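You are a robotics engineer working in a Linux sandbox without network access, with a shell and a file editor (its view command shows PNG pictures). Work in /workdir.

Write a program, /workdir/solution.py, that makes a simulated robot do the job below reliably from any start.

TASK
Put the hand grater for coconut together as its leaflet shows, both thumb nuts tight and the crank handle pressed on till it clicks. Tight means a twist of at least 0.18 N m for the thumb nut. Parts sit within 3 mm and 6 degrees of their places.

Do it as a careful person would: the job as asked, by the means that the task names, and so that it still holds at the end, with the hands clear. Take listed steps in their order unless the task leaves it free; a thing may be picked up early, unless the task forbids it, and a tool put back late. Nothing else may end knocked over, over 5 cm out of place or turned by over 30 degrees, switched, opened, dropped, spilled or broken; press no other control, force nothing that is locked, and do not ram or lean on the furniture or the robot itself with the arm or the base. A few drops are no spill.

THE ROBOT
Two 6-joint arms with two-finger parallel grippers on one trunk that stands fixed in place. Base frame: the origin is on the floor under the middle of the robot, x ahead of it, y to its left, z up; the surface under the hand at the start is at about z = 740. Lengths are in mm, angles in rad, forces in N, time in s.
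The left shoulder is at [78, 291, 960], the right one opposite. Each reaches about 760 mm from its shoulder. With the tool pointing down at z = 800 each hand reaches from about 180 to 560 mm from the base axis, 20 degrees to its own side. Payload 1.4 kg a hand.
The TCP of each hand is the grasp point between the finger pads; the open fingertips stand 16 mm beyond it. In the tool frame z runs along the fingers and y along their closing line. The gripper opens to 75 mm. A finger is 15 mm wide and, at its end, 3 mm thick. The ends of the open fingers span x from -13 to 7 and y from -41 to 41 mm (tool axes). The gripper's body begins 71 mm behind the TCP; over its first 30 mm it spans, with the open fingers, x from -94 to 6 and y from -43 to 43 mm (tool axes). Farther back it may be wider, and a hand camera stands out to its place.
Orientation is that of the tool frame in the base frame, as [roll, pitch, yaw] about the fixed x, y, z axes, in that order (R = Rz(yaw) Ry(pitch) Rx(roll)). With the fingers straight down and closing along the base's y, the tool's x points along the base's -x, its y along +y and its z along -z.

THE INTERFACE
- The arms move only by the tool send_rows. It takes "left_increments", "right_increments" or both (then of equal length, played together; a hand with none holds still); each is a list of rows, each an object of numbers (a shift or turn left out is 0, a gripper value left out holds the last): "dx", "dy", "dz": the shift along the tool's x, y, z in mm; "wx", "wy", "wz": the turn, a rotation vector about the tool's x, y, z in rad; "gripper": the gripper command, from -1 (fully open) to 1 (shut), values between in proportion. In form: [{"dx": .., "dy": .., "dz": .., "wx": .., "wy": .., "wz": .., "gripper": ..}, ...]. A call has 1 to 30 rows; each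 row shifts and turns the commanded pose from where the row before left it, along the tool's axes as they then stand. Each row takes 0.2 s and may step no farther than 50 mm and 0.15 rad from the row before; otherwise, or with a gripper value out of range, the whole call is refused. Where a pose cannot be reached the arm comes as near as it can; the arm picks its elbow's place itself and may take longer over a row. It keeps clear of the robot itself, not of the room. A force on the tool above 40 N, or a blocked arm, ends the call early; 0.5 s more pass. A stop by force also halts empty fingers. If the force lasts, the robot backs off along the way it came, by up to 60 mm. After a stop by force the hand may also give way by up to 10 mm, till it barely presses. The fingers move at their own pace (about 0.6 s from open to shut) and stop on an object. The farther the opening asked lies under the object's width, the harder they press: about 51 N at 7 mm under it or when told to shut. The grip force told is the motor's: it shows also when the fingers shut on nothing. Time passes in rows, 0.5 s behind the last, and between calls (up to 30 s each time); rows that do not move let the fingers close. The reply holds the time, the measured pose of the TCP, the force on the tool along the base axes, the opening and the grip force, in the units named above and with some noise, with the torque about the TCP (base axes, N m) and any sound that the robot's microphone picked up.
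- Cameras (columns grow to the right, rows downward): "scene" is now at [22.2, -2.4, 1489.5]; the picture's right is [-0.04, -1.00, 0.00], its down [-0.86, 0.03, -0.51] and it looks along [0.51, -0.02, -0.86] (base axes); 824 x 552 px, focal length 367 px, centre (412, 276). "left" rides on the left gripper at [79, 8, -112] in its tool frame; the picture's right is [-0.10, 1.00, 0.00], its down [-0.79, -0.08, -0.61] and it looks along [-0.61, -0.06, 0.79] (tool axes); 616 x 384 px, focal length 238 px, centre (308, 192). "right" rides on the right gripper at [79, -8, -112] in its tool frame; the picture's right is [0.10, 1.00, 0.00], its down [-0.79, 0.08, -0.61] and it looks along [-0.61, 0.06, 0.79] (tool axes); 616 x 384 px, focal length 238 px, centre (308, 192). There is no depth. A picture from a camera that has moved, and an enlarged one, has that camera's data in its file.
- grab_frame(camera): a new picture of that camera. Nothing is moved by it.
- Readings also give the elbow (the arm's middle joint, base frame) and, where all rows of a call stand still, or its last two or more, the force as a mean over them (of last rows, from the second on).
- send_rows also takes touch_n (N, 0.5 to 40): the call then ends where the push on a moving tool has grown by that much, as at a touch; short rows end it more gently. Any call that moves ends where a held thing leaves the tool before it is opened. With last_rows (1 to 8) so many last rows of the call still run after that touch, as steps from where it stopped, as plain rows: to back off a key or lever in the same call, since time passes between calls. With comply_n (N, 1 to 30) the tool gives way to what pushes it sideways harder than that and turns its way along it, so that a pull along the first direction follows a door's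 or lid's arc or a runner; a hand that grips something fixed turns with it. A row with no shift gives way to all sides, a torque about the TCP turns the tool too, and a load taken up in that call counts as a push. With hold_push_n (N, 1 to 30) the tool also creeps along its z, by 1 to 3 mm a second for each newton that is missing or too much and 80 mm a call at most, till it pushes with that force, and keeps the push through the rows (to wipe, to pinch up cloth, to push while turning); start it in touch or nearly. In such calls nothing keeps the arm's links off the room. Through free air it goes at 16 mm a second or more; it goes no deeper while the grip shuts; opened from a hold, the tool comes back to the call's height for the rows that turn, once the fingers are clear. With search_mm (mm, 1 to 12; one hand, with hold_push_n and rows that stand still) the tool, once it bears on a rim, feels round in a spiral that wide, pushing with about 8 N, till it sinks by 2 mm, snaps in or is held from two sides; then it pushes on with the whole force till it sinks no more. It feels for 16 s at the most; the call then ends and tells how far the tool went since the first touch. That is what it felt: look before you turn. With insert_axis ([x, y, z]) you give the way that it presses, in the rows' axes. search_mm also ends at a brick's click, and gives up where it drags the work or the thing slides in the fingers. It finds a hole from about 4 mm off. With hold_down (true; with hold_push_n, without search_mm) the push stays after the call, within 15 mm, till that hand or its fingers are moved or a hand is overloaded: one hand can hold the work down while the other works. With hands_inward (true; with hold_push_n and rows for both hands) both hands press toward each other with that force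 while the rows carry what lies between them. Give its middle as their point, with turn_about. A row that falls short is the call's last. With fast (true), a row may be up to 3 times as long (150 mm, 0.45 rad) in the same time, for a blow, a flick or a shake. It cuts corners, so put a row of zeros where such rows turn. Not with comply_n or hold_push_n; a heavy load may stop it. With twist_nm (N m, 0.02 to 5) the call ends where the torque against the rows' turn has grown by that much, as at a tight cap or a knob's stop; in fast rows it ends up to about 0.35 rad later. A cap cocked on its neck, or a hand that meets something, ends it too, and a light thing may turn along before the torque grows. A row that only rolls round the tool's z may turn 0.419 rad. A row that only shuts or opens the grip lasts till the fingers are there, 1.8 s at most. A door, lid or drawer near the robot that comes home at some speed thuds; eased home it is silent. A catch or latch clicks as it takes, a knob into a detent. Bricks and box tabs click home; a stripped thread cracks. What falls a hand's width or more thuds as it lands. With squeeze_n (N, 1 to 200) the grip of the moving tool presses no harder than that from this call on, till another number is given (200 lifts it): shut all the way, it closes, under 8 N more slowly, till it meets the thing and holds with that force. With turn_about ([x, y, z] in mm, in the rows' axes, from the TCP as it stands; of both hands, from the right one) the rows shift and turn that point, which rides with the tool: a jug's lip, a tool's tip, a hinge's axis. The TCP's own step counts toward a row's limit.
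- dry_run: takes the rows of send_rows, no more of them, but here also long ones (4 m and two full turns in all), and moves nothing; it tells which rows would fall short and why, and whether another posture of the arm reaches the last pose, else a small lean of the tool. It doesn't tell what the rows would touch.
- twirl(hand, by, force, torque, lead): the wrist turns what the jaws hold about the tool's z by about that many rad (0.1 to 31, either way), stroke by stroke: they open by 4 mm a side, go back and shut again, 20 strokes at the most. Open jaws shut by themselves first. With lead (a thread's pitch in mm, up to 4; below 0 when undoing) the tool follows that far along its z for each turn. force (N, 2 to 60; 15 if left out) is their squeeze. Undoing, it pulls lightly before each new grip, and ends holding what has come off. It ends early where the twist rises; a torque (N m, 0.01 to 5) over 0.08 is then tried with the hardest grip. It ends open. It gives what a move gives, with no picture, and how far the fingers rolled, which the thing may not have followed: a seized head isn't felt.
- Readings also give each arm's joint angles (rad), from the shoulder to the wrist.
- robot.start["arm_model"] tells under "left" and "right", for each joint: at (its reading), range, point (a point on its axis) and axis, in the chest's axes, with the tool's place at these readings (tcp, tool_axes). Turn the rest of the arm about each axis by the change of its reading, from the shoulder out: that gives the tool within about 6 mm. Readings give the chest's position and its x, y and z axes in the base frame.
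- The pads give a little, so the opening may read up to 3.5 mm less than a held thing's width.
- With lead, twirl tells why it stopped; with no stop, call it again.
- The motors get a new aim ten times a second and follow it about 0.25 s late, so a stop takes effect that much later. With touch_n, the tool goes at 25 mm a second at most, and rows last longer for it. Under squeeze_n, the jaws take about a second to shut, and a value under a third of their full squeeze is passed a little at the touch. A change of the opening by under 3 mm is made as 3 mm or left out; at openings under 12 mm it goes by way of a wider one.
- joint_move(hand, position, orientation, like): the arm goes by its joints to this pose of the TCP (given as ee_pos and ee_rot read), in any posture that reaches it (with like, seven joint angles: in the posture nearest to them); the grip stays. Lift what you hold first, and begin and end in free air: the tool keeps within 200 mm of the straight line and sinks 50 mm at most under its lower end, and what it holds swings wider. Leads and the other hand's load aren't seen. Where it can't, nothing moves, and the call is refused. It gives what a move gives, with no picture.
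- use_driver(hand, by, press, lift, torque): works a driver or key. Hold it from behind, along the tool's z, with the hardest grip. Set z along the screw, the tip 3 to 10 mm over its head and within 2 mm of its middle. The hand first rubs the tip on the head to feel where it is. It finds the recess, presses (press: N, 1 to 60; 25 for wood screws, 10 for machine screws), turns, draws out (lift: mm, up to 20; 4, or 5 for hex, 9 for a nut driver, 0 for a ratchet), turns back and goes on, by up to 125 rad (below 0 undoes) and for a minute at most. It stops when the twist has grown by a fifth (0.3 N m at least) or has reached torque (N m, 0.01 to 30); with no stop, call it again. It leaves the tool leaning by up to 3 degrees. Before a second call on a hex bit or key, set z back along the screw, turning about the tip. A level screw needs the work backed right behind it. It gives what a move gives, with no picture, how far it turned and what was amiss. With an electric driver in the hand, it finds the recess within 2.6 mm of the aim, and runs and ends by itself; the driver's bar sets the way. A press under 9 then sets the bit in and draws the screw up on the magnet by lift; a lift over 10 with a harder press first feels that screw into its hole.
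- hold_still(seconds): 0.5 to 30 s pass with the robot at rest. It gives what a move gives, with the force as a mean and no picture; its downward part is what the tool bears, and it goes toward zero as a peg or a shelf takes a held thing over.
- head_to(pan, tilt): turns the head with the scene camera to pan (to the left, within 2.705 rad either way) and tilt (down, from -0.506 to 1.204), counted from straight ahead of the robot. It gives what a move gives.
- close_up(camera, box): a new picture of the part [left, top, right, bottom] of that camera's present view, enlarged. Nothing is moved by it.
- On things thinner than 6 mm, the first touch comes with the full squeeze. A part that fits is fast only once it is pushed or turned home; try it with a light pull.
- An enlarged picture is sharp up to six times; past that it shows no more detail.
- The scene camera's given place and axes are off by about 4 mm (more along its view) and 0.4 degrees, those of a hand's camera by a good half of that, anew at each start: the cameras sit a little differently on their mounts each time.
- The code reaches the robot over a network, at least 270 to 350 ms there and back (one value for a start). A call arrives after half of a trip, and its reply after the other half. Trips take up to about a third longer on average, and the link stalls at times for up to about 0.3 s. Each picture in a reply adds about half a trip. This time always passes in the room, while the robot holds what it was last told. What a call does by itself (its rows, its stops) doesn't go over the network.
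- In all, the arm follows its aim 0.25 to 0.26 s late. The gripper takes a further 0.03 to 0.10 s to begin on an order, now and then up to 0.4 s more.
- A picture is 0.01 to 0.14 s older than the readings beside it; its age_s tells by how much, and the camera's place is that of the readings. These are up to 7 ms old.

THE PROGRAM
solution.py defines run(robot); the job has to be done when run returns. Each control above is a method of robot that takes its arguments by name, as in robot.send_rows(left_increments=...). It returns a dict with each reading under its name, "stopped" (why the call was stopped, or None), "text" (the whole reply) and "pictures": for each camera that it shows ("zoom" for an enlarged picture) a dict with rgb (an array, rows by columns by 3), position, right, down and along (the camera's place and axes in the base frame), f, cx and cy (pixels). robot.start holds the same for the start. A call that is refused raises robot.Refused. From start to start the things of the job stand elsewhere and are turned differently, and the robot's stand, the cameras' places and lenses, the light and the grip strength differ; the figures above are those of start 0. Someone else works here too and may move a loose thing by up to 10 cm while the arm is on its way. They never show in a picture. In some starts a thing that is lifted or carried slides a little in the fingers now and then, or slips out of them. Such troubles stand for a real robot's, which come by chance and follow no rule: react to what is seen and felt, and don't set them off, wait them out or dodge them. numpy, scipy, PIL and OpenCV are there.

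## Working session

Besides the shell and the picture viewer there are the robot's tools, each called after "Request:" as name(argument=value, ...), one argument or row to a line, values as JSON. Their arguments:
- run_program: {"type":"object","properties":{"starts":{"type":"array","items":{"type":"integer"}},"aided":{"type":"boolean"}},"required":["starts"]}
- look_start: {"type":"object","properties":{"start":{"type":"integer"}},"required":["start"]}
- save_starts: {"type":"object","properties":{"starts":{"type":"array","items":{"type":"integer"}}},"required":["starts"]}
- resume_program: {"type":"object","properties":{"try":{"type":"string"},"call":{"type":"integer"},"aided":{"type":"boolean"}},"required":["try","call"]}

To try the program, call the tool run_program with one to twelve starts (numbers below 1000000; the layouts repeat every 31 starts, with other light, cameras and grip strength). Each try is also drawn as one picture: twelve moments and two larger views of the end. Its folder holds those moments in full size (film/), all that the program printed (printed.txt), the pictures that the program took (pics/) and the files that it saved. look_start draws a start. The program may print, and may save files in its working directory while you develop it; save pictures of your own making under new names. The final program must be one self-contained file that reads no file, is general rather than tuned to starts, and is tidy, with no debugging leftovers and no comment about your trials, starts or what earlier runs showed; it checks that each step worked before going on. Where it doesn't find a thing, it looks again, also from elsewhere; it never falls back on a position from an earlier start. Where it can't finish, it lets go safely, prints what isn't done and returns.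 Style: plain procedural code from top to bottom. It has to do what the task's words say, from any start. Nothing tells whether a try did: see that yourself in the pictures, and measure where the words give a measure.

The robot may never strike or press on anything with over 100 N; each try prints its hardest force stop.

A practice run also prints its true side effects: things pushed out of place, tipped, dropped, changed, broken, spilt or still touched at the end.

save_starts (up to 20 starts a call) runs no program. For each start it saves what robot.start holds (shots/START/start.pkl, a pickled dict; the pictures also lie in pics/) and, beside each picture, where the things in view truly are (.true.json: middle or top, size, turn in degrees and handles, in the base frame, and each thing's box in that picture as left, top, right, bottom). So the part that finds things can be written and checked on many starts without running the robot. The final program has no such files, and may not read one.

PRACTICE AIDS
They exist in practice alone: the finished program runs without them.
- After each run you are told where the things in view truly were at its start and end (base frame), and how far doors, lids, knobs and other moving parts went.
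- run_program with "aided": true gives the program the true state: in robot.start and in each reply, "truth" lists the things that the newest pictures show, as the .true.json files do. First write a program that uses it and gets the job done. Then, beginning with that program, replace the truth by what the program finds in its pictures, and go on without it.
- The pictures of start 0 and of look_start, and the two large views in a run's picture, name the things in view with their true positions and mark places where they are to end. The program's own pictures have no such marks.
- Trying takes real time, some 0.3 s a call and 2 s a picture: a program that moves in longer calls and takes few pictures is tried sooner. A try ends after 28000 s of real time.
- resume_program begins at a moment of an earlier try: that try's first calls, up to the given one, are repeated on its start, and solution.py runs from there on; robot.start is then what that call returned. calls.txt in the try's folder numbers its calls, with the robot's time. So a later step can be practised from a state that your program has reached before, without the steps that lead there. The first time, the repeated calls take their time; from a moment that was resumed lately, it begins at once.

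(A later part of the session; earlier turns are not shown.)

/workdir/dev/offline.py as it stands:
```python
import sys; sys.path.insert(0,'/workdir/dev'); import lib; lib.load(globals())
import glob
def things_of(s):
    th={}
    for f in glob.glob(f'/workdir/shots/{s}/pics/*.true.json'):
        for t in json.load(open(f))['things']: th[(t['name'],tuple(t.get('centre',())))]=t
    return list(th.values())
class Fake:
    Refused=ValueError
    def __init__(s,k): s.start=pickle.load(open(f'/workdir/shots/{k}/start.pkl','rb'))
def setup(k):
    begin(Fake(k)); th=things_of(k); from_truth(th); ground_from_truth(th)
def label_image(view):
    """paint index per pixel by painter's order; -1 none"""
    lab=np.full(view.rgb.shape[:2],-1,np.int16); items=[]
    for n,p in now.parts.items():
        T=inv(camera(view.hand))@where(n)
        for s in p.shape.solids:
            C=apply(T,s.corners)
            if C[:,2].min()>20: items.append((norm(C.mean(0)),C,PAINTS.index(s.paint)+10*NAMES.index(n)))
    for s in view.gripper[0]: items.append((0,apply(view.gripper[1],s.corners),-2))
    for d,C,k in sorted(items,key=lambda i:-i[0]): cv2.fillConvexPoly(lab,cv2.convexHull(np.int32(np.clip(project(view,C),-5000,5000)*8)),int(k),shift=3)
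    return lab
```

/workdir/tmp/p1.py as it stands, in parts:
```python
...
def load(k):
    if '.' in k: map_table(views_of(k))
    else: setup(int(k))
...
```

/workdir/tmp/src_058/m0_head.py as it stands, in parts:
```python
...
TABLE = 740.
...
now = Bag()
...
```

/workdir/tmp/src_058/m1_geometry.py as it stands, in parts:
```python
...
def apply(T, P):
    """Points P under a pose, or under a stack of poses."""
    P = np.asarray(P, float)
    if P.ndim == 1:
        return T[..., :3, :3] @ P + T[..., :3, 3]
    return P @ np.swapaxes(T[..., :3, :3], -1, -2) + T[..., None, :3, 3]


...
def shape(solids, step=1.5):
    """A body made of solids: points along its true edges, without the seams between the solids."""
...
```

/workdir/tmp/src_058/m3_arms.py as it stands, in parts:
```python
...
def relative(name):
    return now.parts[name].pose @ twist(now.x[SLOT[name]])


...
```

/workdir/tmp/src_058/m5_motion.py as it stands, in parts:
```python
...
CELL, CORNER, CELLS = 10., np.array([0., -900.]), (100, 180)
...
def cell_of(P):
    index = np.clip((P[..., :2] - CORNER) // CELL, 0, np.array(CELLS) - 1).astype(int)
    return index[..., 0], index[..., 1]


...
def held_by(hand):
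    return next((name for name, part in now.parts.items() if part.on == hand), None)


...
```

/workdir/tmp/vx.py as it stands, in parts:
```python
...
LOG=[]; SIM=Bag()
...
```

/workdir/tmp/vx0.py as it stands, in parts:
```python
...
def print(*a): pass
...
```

```bash
cd /workdir && cat dev/pics.py; python - <<'E'
L=[l.split() for l in open('/workdir/runs/059_start253/calls.txt')]
n=3
for l in L:
    if l[3] in('close_up','grab_frame'):
        if 380<float(l[1])<425: print(l[0],l[1],l[3],n,end=' | ')
        n+=1
E
ls runs/059_start253/pics | sed -n '170,200p' | tr '\n' ' '; sed -n '/^def route/,/^def hover/p' src/m5_motion.py; grep -n "over_table" -A8 src/m6_plan.py | head -60
```

```text
"""python dev/pics.py RUN.START from to [step] [cols] -> tmp/a.png : the program's pictures numbered from..to"""
import sys,glob,os
from PIL import Image, ImageDraw
r,s=sys.argv[1].split('.'); d=f'/workdir/runs/{int(r):03d}_start{s}/pics'
a,b=int(sys.argv[2]),int(sys.argv[3]); st=int(sys.argv[4]) if sys.argv[4:] else 1; c=int(sys.argv[5]) if sys.argv[5:] else 4
fs=sorted((int(os.path.basename(f).split('_')[0]),f) for f in glob.glob(d+'/*.png'))
fs=[f for n,f in fs if a<=n<=b][::st]; w=1600//c; h=w*384//616
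W=Image.new('RGB',(w*c,h*((len(fs)+c-1)//c)))
for i,f in enumerate(fs):
    im=Image.open(f).convert('RGB'); im.thumbnail((w,h)); ImageDraw.Draw(im).text((4,4),os.path.basename(f),fill=(255,255,0)); W.paste(im,(i%c*w,i//c*h))
W.save('/workdir/tmp/a.png')
222 381.7 close_up 118 | 224 383.8 close_up 119 | 226 387.2 close_up 120 | 228 390.5 close_up 121 | 233 398.6 close_up 122 | 237 405.4 grab_frame 123 | 239 408.5 grab_frame 124 | 240 410.2 close_up 125 | 241 410.8 close_up 126 | 242 411.4 close_up 127 | 243 412.1 close_up 128 | 244 412.7 close_up 129 | 246 418.1 grab_frame 130 | 248 423.1 grab_frame 131 | 163_zoom.png 167_zoom.json 167_zoom.png 169_zoom.json 169_zoom.png 171_zoom.json 171_zoom.png 185_left.json 185_left.png 186_zoom.json 186_zoom.png 187_zoom.json 187_zoom.png 188_zoom.json 188_zoom.png 189_zoom.json 189_zoom.png 190_zoom.json 190_zoom.png 191_zoom.json 191_zoom.png 192_zoom.json 192_zoom.png 195_left.json 195_left.png 196_zoom.json 196_zoom.png 200_zoom.json 200_zoom.png 203_zoom.json 203_zoom.png def route(hand, goal):
    """Legs of true poses from here to the goal that keep clear of everything: direct, or over the top."""
    base, things, load, start = arm_errors(hand)[0], obstacles(), held_by(hand), tool(hand)

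    def room(T):
        free = hand_room(T, opening_of(hand), things)
        return min(free, room_for(now.parts[load].shape, T @ relative(load), things)) if load else free

    def legs_by(*stops):
        stops = [joints(inv(base) @ start), *stops, joints(inv(base) @ goal)]
        return [[base @ chain(q) for q in np.linspace(a, b, int(np.abs(b - a).max() / .04) + 2)]
                for a, b in zip(stops, stops[1:]) if np.abs(b - a).max() > 1e-3]

    def over(T, height, inward):
        return within_reach(hand, shifted(T, UP * (height - T[2, 3]) + unit((base[:3, 3] - T[:3, 3]) * (1, 1, 0)) * inward))

    def spare(legs, widening):
        """The room to spare along a way. What is asked for widens with the distance from its ends."""
        return (room(T) - min(20, *[free - 2 + widening * norm(T[:3, 3] - p) for p, free in ends]) for leg in legs for T in leg)

    ends, top = [(T[:3, 3], room(T)) for T in (start, goal)], max(start[2, 3], goal[2, 3])
    if min(off_platform(apply(goal, gripper_shape(0).corners))) < -6:
        raise Trouble(f'the {hand} hand would meet the robot')
    ways = [legs_by()] + [legs_by(over(start, top + h, inward), over(goal, top + h, inward))
                          for h in (0, 30, 60, 100, 150, 200) for inward in (0, 35, 70, 150)]
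    for widening, legs in product((.15, .04), ways):
        if all(mm >= 0 for mm in spare(legs, widening)):
            return legs
    legs = max(ways, key=lambda legs: min(spare(legs, .04)))
    if min(spare(legs, .04)) < -6:
        raise Trouble(f'no free way for the {hand} hand')
    return legs


def travel(hand, goal):
    """Take the hand to a true pose along a free way."""
    orders = [now.order[hand]]
    for leg in route(hand, goal):
        orders += paced([orders[-1]] + [order_for(hand, T) for T in leg[1:]])
        orders.append(orders[-1])
    now.way_back.pop(hand, None)
    play(hand, orders[1:] or orders)
    if gap(tool(hand), goal)[0] > 45:
        slide(hand, tool(hand))
        raise Trouble(f'the {hand} hand is held up on its way')


def approach(hand, T):
    """Travel to a pose from which the hand goes on in a straight line, and to which it comes back after a trouble."""
    travel(hand, T)
    now.way_back[hand] = T


def hover(hand, T):
124:def over_table(T, grip):
125-    """Whether the gripper stays over the table when it takes a part at T with that grip."""
126-    return apply(T @ grip.T, gripper_shape(grip.opening).corners)[:, 2].min() > TABLE + 1.5 - 3 * now.daring
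127-
128-
129-def take_costs(hand, take):
130-    """What it costs in strain and lean to pick with the tool at each of a stack of poses."""
131-    corners = apply(take, np.array([(x, s * y, z) for s in (1, -1) for x, y, z in (
132-        (109., 29, -96), (109, 29, -139), (-98, 34, -215), (-97, 46, -61), (12, 46, -61))]))
--
145:    own = [grip.cost if (over_table(goals[0].T, grip) if goals[0].on == 'table' else grip.fits) else np.inf for grip in grips]
146-    return costs + 1 + put[..., 2, 2] + own + np.array([[goal.cost] for goal in goals])
147-
148-
149-def choose(name, goals, start=None, patience=300):
150-    """The best hand, grip and goal to take a part from its pose, or from start, to one of the goals, or None."""
151-    hands, grips, things, best = HANDS, GRIPS[kind_of(name)], obstacles([name]), None
152-    at_start, checks, holder = {}, 0, now.parts[name].on
153-    if not goals:
--
241:    for h, g in zip(*np.nonzero(np.isfinite(costs.min(1)) & [over_table(S, grip) for grip in grips])):
242-        for k in np.argsort(costs[h, :, g])[:12 if goals[0].on == 'table' else 3]:
243-            if ends[h, g] == np.inf > costs[h, k, g]:
244-                ends[h, g] = costs[h, k, g] + crowding(put_poses(goals[k], grips[g]), grips[g].loose, things)
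245-    useful = np.argsort(ends.min(0))[:24]
246-    take = np.array([place.T for place in places])[:, None] @ G[useful]
247-    again = np.min([take_costs(hand, take) + ends[h, useful] for h, hand in enumerate(HANDS)], (0, 2))
248-    for place, cost in zip(places, again):
249-        place.cost += cost
```

```bash
cd /workdir && ls runs/059_start253/pics/*.png | sed 's/.*\///' | sort -n | awk -F_ '$1>=270 && $1<=380' | tr '\n' ' '; python dev/pics.py 59.253 285 345 1 5
```

```text
273_zoom.png 277_left.png 279_left.png 280_zoom.png 281_zoom.png 282_zoom.png 283_zoom.png 284_zoom.png 287_left.png 289_left.png 291_left.png 293_left.png 295_left.png 298_left.png 303_right.png 305_right.png 307_right.png 308_zoom.png 309_zoom.png 311_zoom.png 312_zoom.png 313_zoom.png 314_zoom.png 317_left.png 319_left.png 320_zoom.png 321_zoom.png 322_zoom.png 323_zoom.png 324_zoom.png 325_zoom.png 327_left.png 331_right.png 332_zoom.png 333_zoom.png 334_zoom.png 335_zoom.png 337_right.png 339_right.png 343_left.png 345_left.png 347_left.png 350_right.png 351_zoom.png 352_zoom.png 353_zoom.png 354_zoom.png 355_zoom.png 358_right.png 360_right.png 363_left.png 366_left.png 369_left.png 372_right.png 374_right.png 377_left.png 379_left.png 
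```

View /workdir/tmp/a.png

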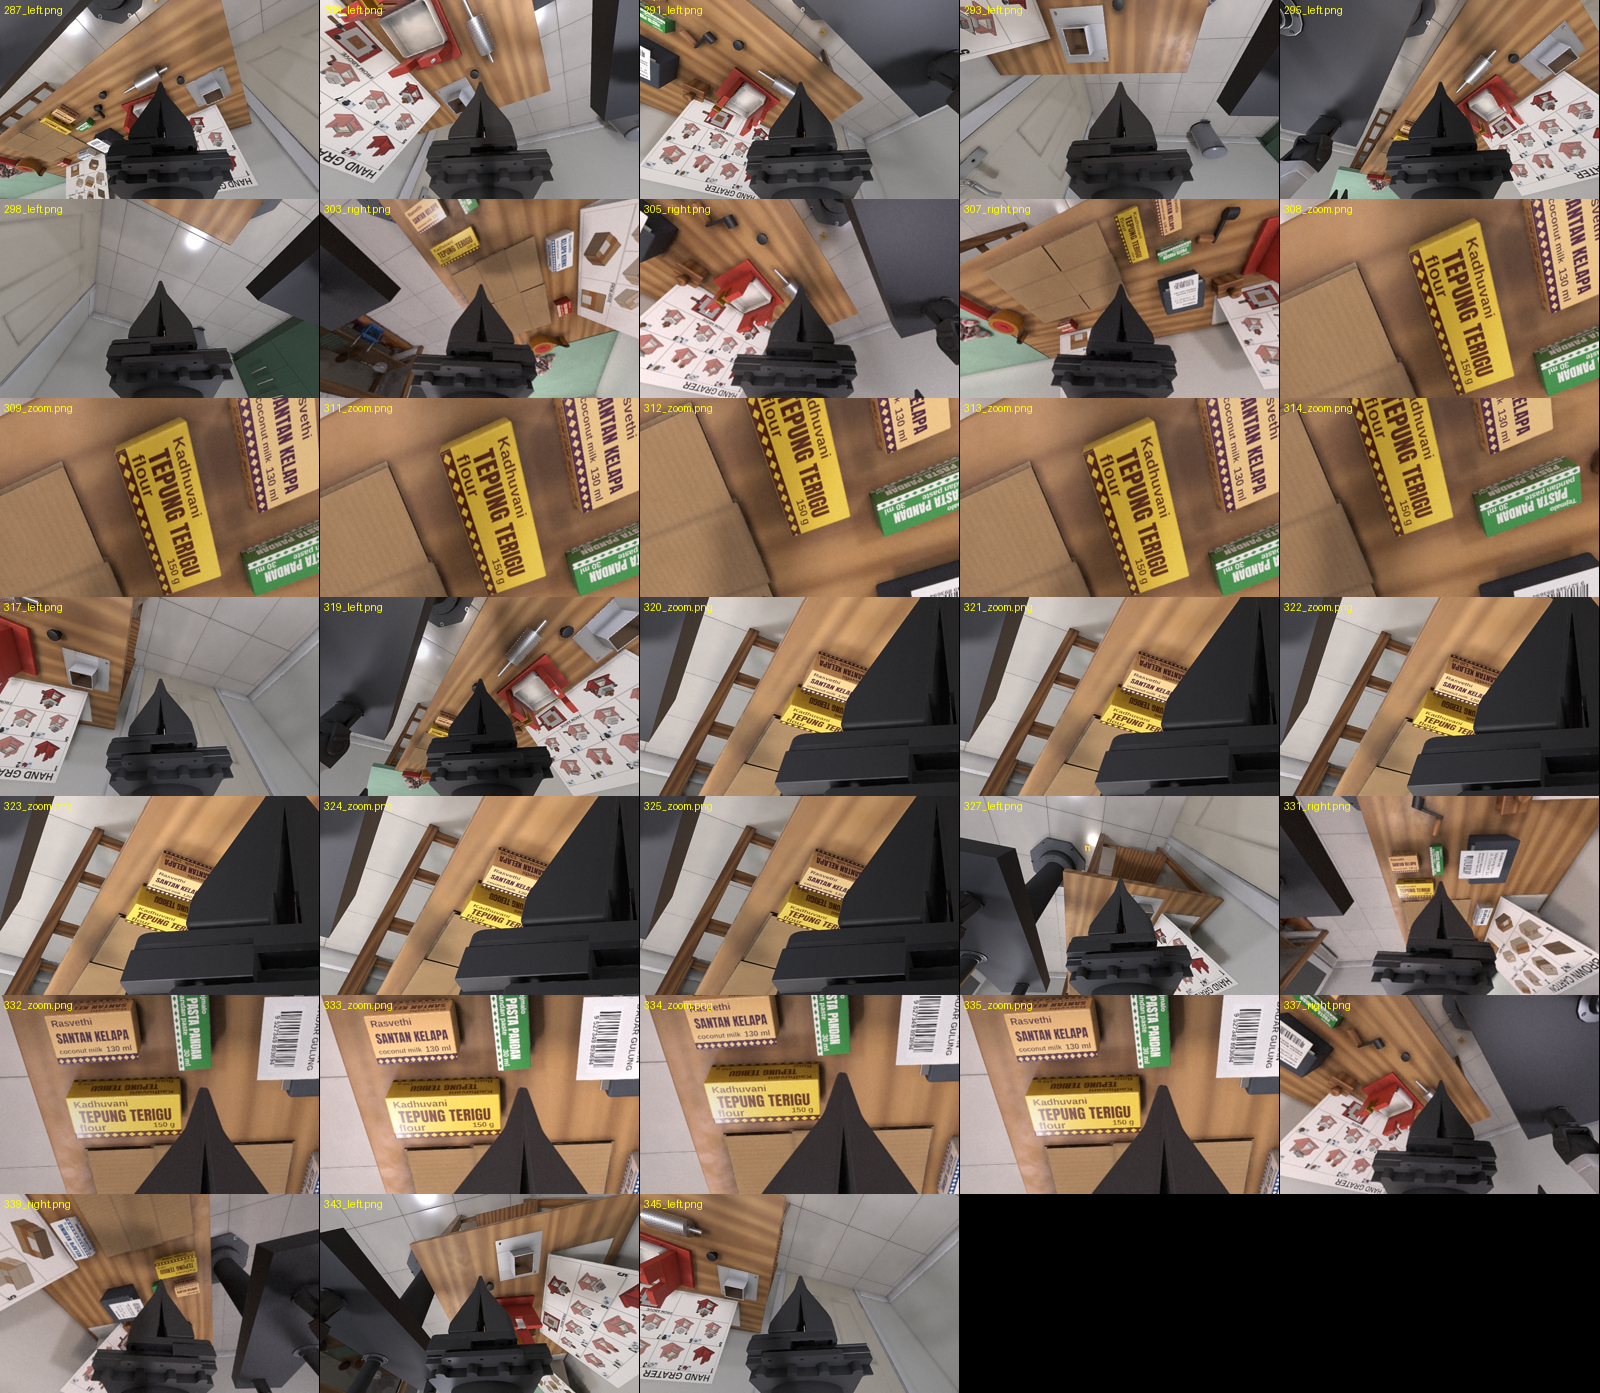

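```bash
cd /workdir && ls runs/059_start253/pics/*.png | sed 's/.*\///' | sort -n | awk -F_ '$1>=195 && $1<=280' | tr '\n' ' '; python dev/pics.py 59.253 250 279 1 4; python - <<'E'
import json,glob,os
for f in sorted(glob.glob('/workdir/runs/059_start253/pics/*.json'),key=lambda f:int(os.path.basename(f).split('_')[0])):
    n=int(os.path.basename(f).split('_')[0])
    if 250<=n<=279:
        d=json.load(open(f)); print(n,[round(x) for x in d['position']],[round(x,2) for x in d['along']])
E
```

```text
195_left.png 196_zoom.png 200_zoom.png 203_zoom.png 205_zoom.png 207_zoom.png 212_zoom.png 215_zoom.png 217_zoom.png 219_zoom.png 224_zoom.png 228_zoom.png 230_zoom.png 232_zoom.png 238_zoom.png 241_zoom.png 243_zoom.png 246_zoom.png 248_zoom.png 250_zoom.png 252_zoom.png 256_zoom.png 261_zoom.png 263_zoom.png 265_zoom.png 267_zoom.png 273_zoom.png 277_left.png 279_left.png 280_zoom.png 250 [384, -45, 918] [0.94, -0.09, -0.32]
252 [384, -45, 904] [0.94, -0.09, -0.32]
256 [362, -44, 935] [0.94, -0.09, -0.33]
261 [288, 321, 943] [0.03, -0.93, -0.36]
263 [288, 318, 873] [0.01, -0.94, -0.35]
265 [286, 314, 862] [0.01, -0.94, -0.35]
267 [290, 315, 862] [0.0, -0.94, -0.35]
273 [288, 296, 859] [-0.0, -0.93, -0.36]
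277 [464, 245, 1121] [-0.29, -0.55, -0.79]
279 [402, 76, 1121] [-0.49, -0.37, -0.79]
```

View /workdir/tmp/a.png

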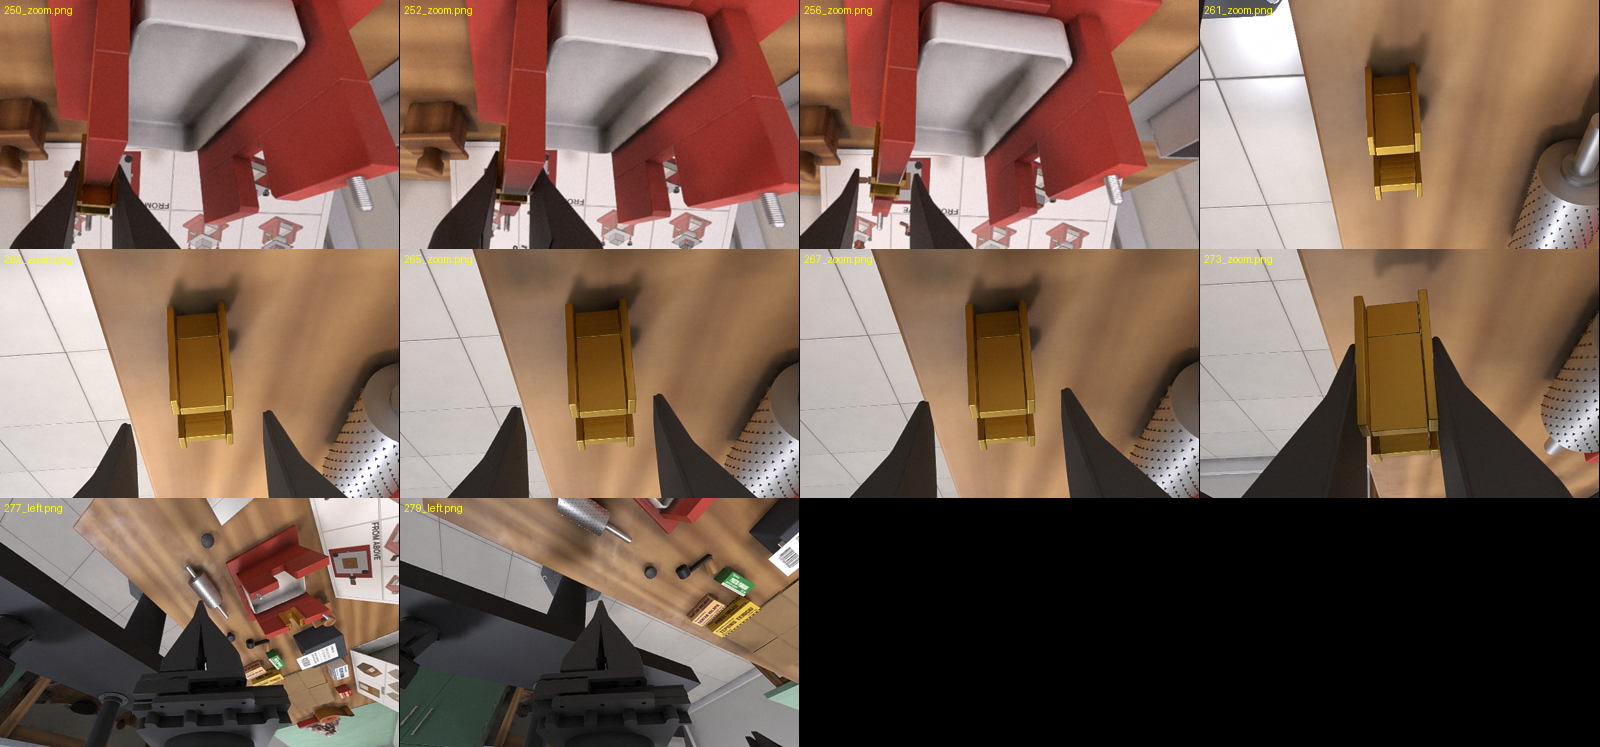

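```bash
cd /workdir && cat tmp/vx.py | head -120; grep -n "now.table" src/*.py; sed -n '/^def map_table/,/^def /p' src/m6a_find.py src/m6_plan.py; grep -n "^CELL\|^def cell_of\|^def cells" -A3 src/m5_motion.py src/m6_plan.py | head -40
```

```text
"""python tmp/vx.py K,K seed0 seed1 [pslip pmove]: whole job with an ideal arm and ideal sight; random slips and moved parts"""
import sys,glob,traceback,builtins
exec(open('/workdir/dev/sv.py').read())
exec(open('/workdir/tmp/m1.py').read().split("exec(open('/workdir/dev/dims.py').read())")[1].split('def ortho')[0])
exec(open('/workdir/dev/dims.py').read().split('import glob')[1].split('def covers')[0])
VERB='v' in sys.argv
LOG=[]; SIM=Bag()
def say(*a):
    if a[0] in('MOVE',): LOG.append(f'({a[1][:2]})')
    if a[0]=='TOW': LOG.append('tow')
    if a[0]=='DONE': LOG.append(a[1][:2])
    if a[0]=='TROUBLE':
        LOG.append(f'<{str(a[2])[:44]}{a[3][-300:]}>')
        if LOG[-2:]==LOG[-1:]*2 and 'slip' not in LOG[-1] and 'camera' not in LOG[-1]:
            pickle.dump({k:v for k,v in vars(now).items() if k not in('robot','view','fits')},open(f'/workdir/tmp/fail_{SIM.job}.pkl','wb'))
        if LOG[-3:]==LOG[-1:]*3 and 'slip' not in LOG[-1] and 'camera' not in LOG[-1]: raise RuntimeError('could not be fitted')
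    if a[0]=='GIVE UP': LOG.append('GIVEUP '+('' if 'could not be fitted' in a[1] else a[1][-500:]))
    if VERB and a[0] in('MOVE','TOW','DONE','TROUBLE','PLAN','STROKES','SIM'): builtins.print(*a)
def print(*a): pass
def order_for(hand,T,push=None):
    base,errors=arm_errors(hand); return joints(inv(base)@T)-errors
def ease(hand,T,push=None,step=25.,shake=1.): slide(hand,T)
def ease_in_air(hand,T,step=25.): slide(hand,T)
def touching(hand): return False
def press_home(hand,goal): pass
def stack(): return [f.name for f in traceback.extract_stack()]
def drop(name,at,sorts,sd):
    kind=kind_of(name)
    for k in range(300):
        sort=sorts[SIM.rng.integers(len(sorts))]; p=(at+SIM.rng.normal(0,sd+k/5,3))*(1,1,0)
        T=shifted(pose(w=UP*SIM.rng.uniform(0,7))@resting(kind,sort),p)
        if room_for(SHAPES[kind],shifted(T,UP*5),obstacles([name]))>3 and now.table[cell_of(p)]: break
    SIM.truth[name]=T; LOG.append(f'!{name[:2]}{[s is sort for s in OUTLINES[kind]].index(True)}'); say('SIM',name,untwist(T))
def call(name,**a):
    r=dict(now.reply,stopped=None,text='')
    for hand in HANDS:
        rows=a.get(hand+'_increments')
        if not rows: continue
        T=now.read[hand]; st=stack(); load=held_by(hand)
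        if 'set_fingers' in st: SIM.width[hand]=0
        if 'tighten' in st and 'approach' not in st and 'set_fingers' not in st: SIM.width[hand]=26.8
        for i,row in enumerate(rows):
            if 'gripper' in row: r[hand+'_gripper_width']=max((1-row['gripper'])*37.6,SIM.width[hand]); r[hand+'_grasp_force']=50*((1-row['gripper'])*37.6<SIM.width[hand])
            d=np.array([row.get(k,0) for k in('dx','dy','dz','wx','wy','wz')])
            for s in(.5,1):
                now.read[hand]=T@twist(d*s); S=tool(hand); w=r[hand+'_gripper_width']
                skip=[SIM.target] if r[hand+'_grasp_force'] or 'slide_pan' in st else []
                skip+=['pan'] if 'slide_pan' in st else [n for n in now.parts if 'nut' in n and now.parts[n].on=='frame'] if 'tighten' in st else ['frame']+[n for n,p in now.parts.items() if p.on=='frame'] if 'tow' in st and 'reach_for' not in st else []
                if 'tighten' in st and 'twist_nm' in a: continue
                things=[(SHAPES[kind_of(n)],SIM.truth.get(n,where(n))) for n,p in now.parts.items() if n not in skip and p.on not in HANDS and not(n in SIM.truth and n==SIM.target)]
                room=hand_room(S,w,things)
                if room<-1.6: SIM.hits.setdefault('hand:'+'/'.join(x for x in st[-7:-2] if x not in('play','slide','ease','ease_in_air','<lambda>'))+':'+SIM.target[:3],[]).append(room)
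                if load and 'travel' in st:
                    room=room_for(now.parts[load].shape,where(load),things)
                    if room<-1: SIM.hits.setdefault('load:'+load[:3]+'/'.join(st[-5:-2]),[]).append(room)
            T=now.read[hand]
            if load and len(rows)>2 and 'pick' in st and i==0: SIM.due=SIM.rng.integers(1,9) if SIM.rng.random()<SIM.pslip else -1
            SIM.due-=1
            if load and SIM.due==0:
                low='pick' in st; p=where(load)[:3,3]; sorts=OUTLINES[kind_of(load)]
                drop(load,p,[lies_as(load)] if SIM.rng.random()<(.7 if low else .4) else sorts,6 if low else 22)
                r[hand+'_gripper_width']=SIM.width[hand]=0; r['stopped']='slip'; break
        if 'twist_nm' in a:
            SIM.strokes+=1
            if SIM.strokes>1:
                r['stopped']='torque'
                for n,p in now.parts.items():
                    if 'nut' in n and p.on=='frame': p.pose[2,3]=NUT_TIGHT
            if a['twist_nm']>.3: SIM.strokes=0
    now.reply=r; return r
reach0=reach_for; play0=play
def play(hand,orders,*a,**k):
    q=np.array(orders); over=np.maximum(JOINT_LOW-q,q-JOINT_HIGH).max() if len(q) else 0
    if over>.03: SIM.hits.setdefault('limit:'+'/'.join(x for x in stack()[-6:-1] if x not in('slide','ease','ease_in_air','<lambda>')),[]).append(-over*100)
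    return play0(hand,orders,*a,**k)
def reach_for(hand,name,grip):
    SIM.target=name
    if name!='frame' and name not in SIM.truth and SIM.rng.random()<SIM.pmove:
        for _ in range(50):
            d=rot(UP*SIM.rng.uniform(0,7))@(SIM.rng.uniform(30,100),0,0); T=shifted(where(name),d)
            if room_for(SHAPES[kind_of(name)],shifted(T,UP*5),obstacles([name]))>4.5 and elbow_room(obstacles([name]),False)[footprint(SHAPES[kind_of(name)],T)].min()>10: SIM.truth[name]=T; LOG.append('?'+name[:2]); say('SIM',name,untwist(T)); break
    reach0(hand,name,grip); SIM.width[hand]=grip.width
def visible(hand,name):
    if name in SIM.truth: return False
    back=inv(camera(hand)); covers=[(finger_solids(opening_of(hand)),inv(mount(hand)),1.5)]+[(p.shape.solids,back@where(n),.3) for n,p in now.parts.items() if n!=name]
    return len(edge_points(now.lens[hand],SHAPES[kind_of(name)],back@where(name),covers,2.5).u)>=16
def look(hand,*names,at=None):
    now.fits={n:Bag(quality=.8,painted=1,good=visible(hand,n)) for n in {*names,'hopper'} if n in now.parts}
    now.view=Bag(hand=hand,image=np.zeros(3)); return all(map(was_seen,names))
def measure(*a,**k): pass
shove0=shove
def shove(name,plan):
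    LOG.append('shove'); SIM.target=name; T=shifted(where(name),plan.shift*.8); c=T[:3,3]
    SIM.truth[name]=shifted(pose(w=UP*SIM.rng.normal(0,.2))@shifted(T,-c),c); shove0(name,plan)
way0=make_way
def make_way(name,planner):
    SIM.ways=getattr(SIM,'ways',0)+1; LOG.append('way')
    pickle.dump({k:v for k,v in vars(now).items() if k not in('robot','view','fits')},open(f'/workdir/tmp/fail_{SIM.job}.pkl','wb'))
    if LOG[-4:]==['way']*4: raise RuntimeError('could not be fitted '+name)
    way0(name,planner)
anew0=search_anew
def search_anew(name):
    T=where(name)
    if name not in SIM.truth:
        if rot(lies_as(name).rest)[2]@T[2,:3]<.98 and kind_of(name) in('nut','block'):
            sort=OUTLINES[kind_of(name)][2 if kind_of(name)=='block' else SIM.rng.integers(1,3)]
            T=shifted(pose(w=UP*np.arctan2(T[1,2],T[0,2]))@resting(kind_of(name),sort),apply(T,sort.core)*(1,1,0))
        if now.parts[name].on!='table': raise RuntimeError('fitted part lost '+name)
        SIM.truth[name]=T
    anew0(name)
def survey(first=(),near=None):
    if missing():
        look_from(*max(viewpoints(),key=lambda p:seen_well(*p,SIM.truth[missing()[0]][:3,3])))
        for n in missing(): note(n,'table',SIM.truth.pop(n),spread(.1,.001))
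def best_guess(*a): return False
def begin_sim(k,seed):
    if '.' in k: map_table(views_of(k))
    else: setup(int(k))
    SIM.rng=np.random.default_rng([seed,int(k.split('.')[-1])]); SIM.truth={}; SIM.hits={}; SIM.width={h:0 for h in HANDS}; SIM.strokes=0; SIM.due=-1; SIM.target=''
    now.way_back={}; now.failed=[]; now.lost=set(); now.lifted_to={}; now.picked_at={}; now.bare_sag={}; now.grip={}; now.heard=''; now.pan_is_home=now.pan_is_flat=False; now.unsure={}
src/m6_plan.py:201:    free = (now.ground <= TABLE) & ~np.any([footprint(*thing) for thing in things] + [~now.table | keep_clear], 0)
src/m6_plan.py:280:        if (not now.table[cell_of(middle + way * 90)]
src/m6a_find.py:251:    now.table = (between | beside) & ~clutter
src/m8a_tow.py:80:    free, here, choices = now.table & (now.ground <= TABLE), corridor(0), []
def map_table(views):
    """From the views of the survey: which cells are bare table, and how high other things may stand on the rest."""
    shown, bare = np.zeros(CELLS), np.zeros(CELLS)
    for view in views:
        steady = now.x[SLOT[view.hand]]
        back = inv(ARM_BASE[view.hand] @ twist(steady[12:18]) @ chain(view.joints + steady[:6]) @ mount(view.hand))
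        parts = masked(view, [(part.shape.solids, back @ where(name), 0) for name, part in now.parts.items()])
        covered = morph(parts | gripper_pixels(view), cv2.MORPH_DILATE, 7)
        plain = view.paints[WOOD] & (norm(np.gradient(view.image[..., 0]), axis=0) < .065)
        C = apply(back, CELL_MIDDLES)
        shows, u = in_sight(view, ~covered, C)
        shows &= norm(C, axis=-1) < 750
        shown += shows
        bare += shows & pixels(morph(plain | covered, cv2.MORPH_ERODE, 5)[None], 0, u)
    under = np.any([footprint(part.shape, where(name), 1) for name, part in now.parts.items()], 0)
    clear = under | (bare >= np.maximum(1, .35 * shown))
    between = hull(np.argwhere(under)[:, ::-1])
    top = table_top(morph(clear, cv2.MORPH_OPEN, 6) | under, morph(between, cv2.MORPH_DILATE, 31))
    clutter = morph(morph(top & ~clear, cv2.MORPH_CLOSE, 3) & ~under, cv2.MORPH_OPEN, 3)
    now.ground = TABLE + clutter * np.clip(1.5 * CELL * cv2.distanceTransform(np.uint8(clutter), cv2.DIST_L2, 5), 80, 200)
    beside = top & morph(between, cv2.MORPH_DILATE, 25) & morph(bare >= np.maximum(2, .7 * shown), cv2.MORPH_CLOSE, 3)
    now.table = (between | beside) & ~clutter


# ---------------------------------------------------------------- surveying the table

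def viewpoint(hand, inward, out, roll):
src/m5_motion.py:3:CELL, CORNER, CELLS = 10., np.array([0., -900.]), (100, 180)
src/m5_motion.py:4:CELL_MIDDLES = np.dstack([*(CORNER[:, None, None] + CELL * (np.indices(CELLS) + .5)), np.full(CELLS, TABLE)])
src/m5_motion.py-5-PLATFORM = box(-200, 165, -455, 455, 798, 863)
src/m5_motion.py-6-
src/m5_motion.py-7-
src/m5_motion.py:8:def cell_of(P):
src/m5_motion.py-9-    index = np.clip((P[..., :2] - CORNER) // CELL, 0, np.array(CELLS) - 1).astype(int)
src/m5_motion.py-10-    return index[..., 0], index[..., 1]
src/m5_motion.py-11-
```

```bash
cd /workdir && sed -n '120,200p' tmp/vx.py; sed -n '/^def hull/,/^def /p;/^def table_top/,/^def map_table/p' src/*.py; sed -n '/^def within_reach/,/^def /p;/^def hover/,/^def /p;/^def paced/,/^def /p' src/m5_motion.py src/m3_arms.py; sed -n '/^def hold_over/,/^def /p;/^def put_in/,$p' src/m7_handle.py
```

```text
    now.way_back={}; now.failed=[]; now.lost=set(); now.lifted_to={}; now.picked_at={}; now.bare_sag={}; now.grip={}; now.heard=''; now.pan_is_home=now.pan_is_flat=False; now.unsure={}
    now.reply=dict(now.reply)
    for h in HANDS:
        now.order[h]=np.array([(1 if h=='left' else -1)*.9,-.1,1.75,1.4,0,0]); now.read[h]=ARM_BASE[h]@chain(now.order[h]); now.reply[h+'_gripper_width']=0; now.reply[h+'_grasp_force']=0; now.reply[h+'_torque']=np.zeros(3)
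        now.sag[h]=Bag(by=np.zeros(6),at=np.zeros(6))
    for n,p in now.parts.items(): note(n,'table',where(n),spread(.1,.001))
    if seed:
        for n in NAMES[1:]:
            for _ in range(9):
                T=shifted(pose(w=UP*SIM.rng.normal(0,.03))@shifted(where(n),-where(n)[:3,3]),where(n)[:3,3]+SIM.rng.normal(0,2,3)*(1,1,0))
                if room_for(SHAPES[kind_of(n)],shifted(T,UP*5),obstacles([n]))>3: note(n,'table',T,spread(.1,.001)); break
        for h in HANDS:
            now.x[SLOT[h]][:6]=SIM.rng.normal(0,1,6)*DEG*(.4,.5,.6,1.8,1.8,1.8); now.x[SLOT[h]][12:15]=SIM.rng.normal(0,4,3)
del STEPS[0]
if __name__=='__main__':
    nums=[float(x) for x in sys.argv[4:] if x!='v']; SIM.pslip,SIM.pmove=nums or (0,0)
    for seed in range(int(sys.argv[2]),int(sys.argv[3])):
      for k in sys.argv[1].split(','):
        t0=time.time(); SIM.job=f'{k}_{seed}'; LOG.clear(); begin_sim(k,seed); b0=begin; begin=lambda r:None; run(None); begin=b0
        builtins.print('FAIL' if any('GIVEUP' in l for l in LOG) else 'ok',k,seed,*LOG,*[f'[{k_} {min(v):.0f}]' for k_,v in SIM.hits.items()],'%.0fs'%(time.time()-t0),flush=True)
def hull(points):
    """The cells within the hull of points that are given in cells, column first."""
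    return cv2.fillConvexPoly(np.zeros(CELLS, np.uint8), cv2.convexHull(np.int32(np.round(points))), 1) > 0


def morph(cells, how, size):
def table_top(wooden, near):
    """The cells between the table's ends and behind its front edge, which the wooden cells near the parts show best."""
    angle = cv2.minAreaRect(np.float32(CELL_MIDDLES[wooden & near, :2]))[2] * DEG
    along, depth = sorted(np.moveaxis((CELL_MIDDLES @ rot(UP * angle))[..., :2], 2, 0), key=lambda side: -np.ptp(side[wooden]))
    depth = depth * np.sign(depth[wooden & near].mean())
    return (depth > depth[wooden & near].min() + 5) & (along > along[wooden].min() + 5) & (along < along[wooden].max() - 5)


def map_table(views):
def paced(orders, step=40., turn=.13):
    """Evenly paced orders along a line of them, without its first."""
    poses = [chain(q) for q in orders]
    cost = np.cumsum([0] + [max(d / step, a / turn) + 1e-9 for d, a in map(gap, poses, poses[1:])])
    marks = np.linspace(0, cost[-1], int(cost[-1]) + 2)[1:]
    return list(np.transpose([np.interp(marks, cost, column) for column in np.transpose(orders)]))


def straight(hand, order, step):
def within_reach(hand, T):
    """True joint angles that come near a pose and stay off their limits."""
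    base, errors = arm_errors(hand)
    true = joints(inv(base) @ T)
    true[2] = max(true[2], least_bend(hand, true[0]))
    return np.clip(true, JOINT_LOW + np.maximum(errors, 0) + .03, JOINT_HIGH + np.minimum(errors, 0) - .03)


def route(hand, goal):
def hover(hand, T):
    """Take the hand to a place well over a pose, if there is one; from there it sees whether anything has moved."""
    high = arm_errors(hand)[0] @ chain(within_reach(hand, shifted(T, UP * 70)))
    if high[2, 3] > T[2, 3] + 25 and hand_room(high, opening_of(hand), obstacles()) > 20:
        travel(hand, high)
        return True
    return False


def set_fingers(hand, opening):
def put_in(hand, goal, mm, deg, pushes=(1.5, 3, 5, 8), near=1.2):
    """Carry the held part to a fit and put it in.

    Where it catches, draw it back and line it up anew, also a little nearer or farther: the camera judges that worst.
    """
    name = held_by(hand)
    if name == 'hopper':
        peek(hand, goal)
    approach(hand, aim(hand, goal, goal.above))
    ease_in_air(hand, aim(hand, goal, goal.above))
    must_see(hand, name, goal.on)
    mouth = mouth_of(name, goal)
    sight = goal.pose[:3, 3] - (inv(where(goal.on)) @ camera(hand))[:3, 3]
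    farther = unit(sight - goal.way * (sight @ goal.way))
    say('mouth', mouth)
    for aside in (0, 1.5, -1.5, 0, 3, -3):
        mark = Bag(**{**vars(goal), 'pose': shifted(goal.pose, farther * aside)})
        line_up(hand, mark, mouth, mm, deg)
        if (all(work_in(hand, mark, back, (0, 1, 2.5), 3) for back in np.arange(mouth - 11, 4, -25))
                and work_in(hand, mark, 0, pushes, near)):
            return
        slide(hand, shifted(tool(hand), toward(goal) * (left_to_go(name, goal) - mouth - 2)), step=10.)
    raise Trouble(f'the {name} does not go in')
```

```bash
cd /workdir && cat > tmp/vx2.py <<'E'
import sys
src=open('/workdir/tmp/vx.py').read()
head,tail=src.split("if __name__=='__main__':")
exec(head)
tt0=table_top
def table_top(*a):
    SIM.top=tt0(*a); return SIM.top
route0=route
ST=[]
def route(hand,goal):
    legs=route0(hand,goal); load=held_by(hand)
    if load:
        d=CELL*(cv2.distanceTransform(np.uint8(SIM.top),cv2.DIST_L2,5)-cv2.distanceTransform(np.uint8(~SIM.top),cv2.DIST_L2,5))
        Ts=np.array([T@relative(load) for leg in legs for T in leg])
        if len(Ts):
            P=apply(Ts,now.parts[load].shape.dots.mean(0)); m=d[cell_of(P)]; s=np.r_[0,norm(np.diff(P,axis=0),axis=1)]
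            ST.append((s.sum(),s[m<0].sum(),s[m<40].sum(),s[m<70].sum()))
            if m.min()<40: LOG.append(f'{{{load[:2]} L{len(legs)} {m[0]:.0f}>{m.min():.0f}>{m[-1]:.0f} h{P[m.argmin(),2]-TABLE:.0f} {s[m<40].sum():.0f}/{s.sum():.0f}}}')
    return legs
exec("if 1:"+tail)
builtins.print('total',np.sum(ST,0).round())
E
grep -n "def setup" -A12 dev/sv.py | head -30; (python tmp/vx2.py 0,2,3,4,5,7 0 1 > tmp/o1.txt 2>&1 & python tmp/vx2.py 8,10,12,13,16,18 0 1 > tmp/o2.txt 2>&1; wait); cat tmp/o1.txt tmp/o2.txt | cut -c1-400
```

```text
Traceback (most recent call last):
  File "/workdir/tmp/vx2.py", line 20, in <module>
    exec("if 1:"+tail)
    ~~~~^^^^^^^^^^^^^^
  File "<string>", line 5, in <module>
  File "/workdir/src/m9_run.py", line 154, in run
    finish()
    ~~~~~~^^
  File "/workdir/src/m9_run.py", line 115, in finish
    put_down(hand, plan.goal)
    ~~~~~~~~^^^^^^^^^^^^^^^^^
  File "/workdir/src/m7_handle.py", line 98, in put_down
    approach(hand, aim(hand, goal, goal.above))
    ~~~~~~~~^^^^^^^^^^^^^^^^^^^^^^^^^^^^^^^^^^^
  File "/workdir/src/m5_motion.py", line 215, in approach
    travel(hand, T)
    ~~~~~~^^^^^^^^^
  File "/workdir/src/m5_motion.py", line 203, in travel
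    for leg in route(hand, goal):
               ~~~~~^^^^^^^^^^^^
  File "/workdir/tmp/vx2.py", line 13, in route
    d=CELL*(cv2.distanceTransform(np.uint8(SIM.top),cv2.DIST_L2,5)-cv2.distanceTransform(np.uint8(~SIM.top),cv2.DIST_L2,5))
                                           ^^^^^^^
AttributeError: 'types.SimpleNamespace' object has no attribute 'top'
Traceback (most recent call last):
  File "/workdir/tmp/vx2.py", line 20, in <module>
    exec("if 1:"+tail)
    ~~~~^^^^^^^^^^^^^^
  File "<string>", line 5, in <module>
  File "/workdir/src/m9_run.py", line 154, in run
    finish()
    ~~~~~~^^
  File "/workdir/src/m9_run.py", line 115, in finish
    put_down(hand, plan.goal)
    ~~~~~~~~^^^^^^^^^^^^^^^^^
  File "/workdir/src/m7_handle.py", line 98, in put_down
    approach(hand, aim(hand, goal, goal.above))
    ~~~~~~~~^^^^^^^^^^^^^^^^^^^^^^^^^^^^^^^^^^^
  File "/workdir/src/m5_motion.py", line 215, in approach
    travel(hand, T)
    ~~~~~~^^^^^^^^^
  File "/workdir/src/m5_motion.py", line 203, in travel
    for leg in route(hand, goal):
               ~~~~~^^^^^^^^^^^^
  File "/workdir/tmp/vx2.py", line 13, in route
    d=CELL*(cv2.distanceTransform(np.uint8(SIM.top),cv2.DIST_L2,5)-cv2.distanceTransform(np.uint8(~SIM.top),cv2.DIST_L2,5))
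                                           ^^^^^^^
AttributeError: 'types.SimpleNamespace' object has no attribute 'top'
```

```bash
cd /workdir && grep -n "def setup" -A10 dev/*.py tmp/m1.py | cut -c1-220 | head -30; grep -n "def views_of" -A8 dev/*.py tmp/m1.py | cut -c1-200; ls -d runs/0{51,52,57,58}_start* | head -3; ls runs/058_start207 | head
```

```text
dev/offline.py:11:def setup(k):
dev/offline.py-12-    begin(Fake(k)); th=things_of(k); from_truth(th); ground_from_truth(th)
dev/offline.py-13-def label_image(view):
dev/offline.py-14-    """paint index per pixel by painter's order; -1 none"""
dev/offline.py-15-    lab=np.full(view.rgb.shape[:2],-1,np.int16); items=[]
dev/offline.py-16-    for n,p in now.parts.items():
dev/offline.py-17-        T=inv(camera(view.hand))@where(n)
dev/offline.py-18-        for s in p.shape.solids:
dev/offline.py-19-            C=apply(T,s.corners)
dev/offline.py-20-            if C[:,2].min()>20: items.append((norm(C.mean(0)),C,PAINTS.index(s.paint)+10*NAMES.index(n)))
dev/offline.py-21-    for s in view.gripper[0]: items.append((0,apply(view.gripper[1],s.corners),-2))
tmp/m1.py:3:def views_of(k):
tmp/m1.py-4-    run,s=k.split('.'); d=f'/workdir/runs/{int(run):03d}_start{s}'
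tmp/m1.py-5-    ck=min(int(f.split('ck')[-1][:-4]) for f in glob.glob(d+'/ck*.pkl'))
tmp/m1.py-6-    restore(Bag(start={}),f'{d}/ck{ck}.pkl'); out=[]
tmp/m1.py-7-    for f in sorted(glob.glob(d+'/ov/*.pkl')):
tmp/m1.py-8-        if int(f[-8:-4])<=ck:
tmp/m1.py-9-            v=load_view(f); v.joints=joints(inv(ARM_BASE[v.hand])@pickle.load(open(f,'rb'))['read']); out.append(v)
tmp/m1.py-10-    return out
tmp/m1.py-11-def ortho(views,s=3):
runs/051_start102
runs/051_start20
runs/051_start21
calls.txt
ck124.pkl
ck152.pkl
ck205.pkl
ck256.pkl
ck286.pkl
ck313.pkl
ck392.pkl
ck495.pkl
ck555.pkl
```

```bash
cd /workdir && ls -d runs/0{5,4}*_start*/ov | tr '\n' ' ' | sed 's/runs\///g;s/_start/./g;s/\/ov//g' | cut -c1-900; echo; (python tmp/vx2.py 57.191,57.186,57.188,57.190,57.195,57.196,57.197,57.199 0 1 > tmp/o1.txt 2>&1 & python tmp/vx2.py 58.207,58.208,58.209,58.211,58.212,58.214,58.224,58.232 0 1 > tmp/o2.txt 2>&1; wait); cat tmp/o1.txt tmp/o2.txt | cut -c1-400
```

```text
040.12 041.12 042.12 043.11 043.14 043.15 043.2 043.3 043.5 043.6 043.8 044.10 044.13 044.16 044.17 044.18 044.19 044.2 044.4 044.7 044.8 045.17 045.31 045.32 045.33 045.34 045.37 045.42 045.46 045.7 045.8 046.31 047.31 048.33 048.35 048.36 048.38 048.39 048.40 048.41 048.43 048.44 048.45 048.47 048.48 049.49 049.50 049.62 049.63 049.64 049.65 049.69 049.70 049.72 049.74 049.75 049.76 050.63 050.65 050.66 050.67 050.68 050.70 050.71 050.73 050.77 050.78 050.79 050.80 051.102 051.20 051.21 051.22 051.23 051.24 051.25 051.26 051.27 051.28 051.29 051.30 052.117 052.120 052.124 052.125 052.126 052.130 052.131 052.132 052.133 052.136 052.139 052.141 053.141 056.157 057.186 057.188 057.190 057.191 057.195 057.196 057.197 057.199 057.200 057.202 057.204 057.205 058.207 058.208 058.209 058.210 058.211 058.212 058.213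 058.214 058.215 058.216 058.224 058.232 

ok 57.191 0 pa (ro) (nu) tow fr {bl L3 30>30>180 h55 52/361} bl (bl) {bl L3 30>-10>40 h85 134/144} {bl L3 40>20>158 h138 144/363} bl fr ro ho {nu L3 190>-20>120 h214 125/493} nu nu cr pu 38s
ok 57.186 0 pa (ro) (pu) tow fr bl {bl L3 30>-40>190 h168 313/606} bl fr ro ho nu nu (cr) cr pu 32s
ok 57.188 0 pa (ro) (bl) (nu) tow fr bl (bl) {bl L3 90>20>200 h170 81/448} bl fr ro {ho L3 150>-20>10 h205 87/518} {ho L1 10>10>140 h205 19/133} ho nu nu (cr) cr {pu L3 190>30>140 h241 49/495} pu 53s
ok 57.190 0 pa (ro) tow fr {bl L3 40>-30>220 h170 174/428} bl bl fr {ro L3 110>-20>210 h162 173/481} ro ho nu nu cr pu 22s
ok 57.195 0 pa fr bl {bl L3 30>30>290 h55 12/485} bl fr ro ho nu nu (cr) cr {pu L3 100>-20>280 h246 125/542} pu 19s
ok 57.196 0 pa fr bl (bl) bl fr ro ho nu nu (pu) cr pu [hand:fetch/pick:pan -12] [hand:put_in/approach/travel:pan -11] [load:pantravel/play/play -1] 19s
ok 57.197 0 pa fr {bl L3 40>-60>290 h170 263/568} bl bl (ro) (cr) tow fr ro ho nu nu cr pu 29s
ok 57.199 0 pa fr bl bl (ro) tow fr ro {ho L3 100>10>30 h205 69/500} {ho L1 30>30>160 h205 0/133} ho {nu L3 270>-10>110 h183 98/551} nu nu cr pu 23s
total [34027.   659.  1920.  5264.]
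ok 58.207 0 {pa L3 80>-80>180 h217 278/602} pa fr bl (bl) bl (ro) {ro L3 120>20>90 h88 47/363} tow fr ro ho {nu L2 20>10>60 h184 185/247} nu nu (cr) cr pu 31s
ok 58.208 0 pa (ro) tow fr bl bl fr ro ho nu nu (cr) cr pu 29s
ok 58.209 0 {pa L3 70>32>210 h154 16/447} pa fr bl {bl L3 30>-40>300 h170 268/587} bl (ro) {ro L3 150>30>100 h89 11/339} (nu) tow fr ro {ho L3 110>-30>10 h205 90/553} {ho L1 10>10>140 h205 21/133} ho nu nu cr {pu L3 280>28>140 h244 21/552} pu 37s
ok 58.211 0 pa fr bl bl fr ro ho nu nu (pu) (cr) cr pu 22s
ok 58.212 0 pa fr bl bl (ro) {ro L3 130>30>100 h89 12/366} tow fr ro {ho L3 90>-30>-10 h205 104/574} {ho L1 -10>-10>130 h205 32/133} ho {nu L3 80>20>70 h184 58/293} nu nu (pu) cr {pu L3 310>10>130 h244 58/550} pu 23s
ok 58.214 0 pa (ro) (cr) {cr L1 70>30>30 h43 9/55} tow fr {bl L3 60>10>180 h170 93/440} bl (bl) bl fr ro ho nu nu {cr L3 30>-40>200 h106 155/361} cr pu 27s
ok 58.224 0 (ho) (bl) (ro) tow way way way (ro) way way pa fr bl {bl L2 36>36>218 h55 116/333} bl tow fr ro ho {nu L3 42>10>140 h183 148/454} nu nu (cr) {cr L3 84>14>50 h191 85/583} cr pu 59s
ok 58.232 0 pa fr (bl) bl (bl) bl (ro) (nu) tow fr ro {ho L3 120>-30>-10 h206 98/566} {ho L1 -10>-10>128 h205 25/133} ho nu nu (cr) cr pu 59s
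total [36243.   576.  1931.  4769.]
```

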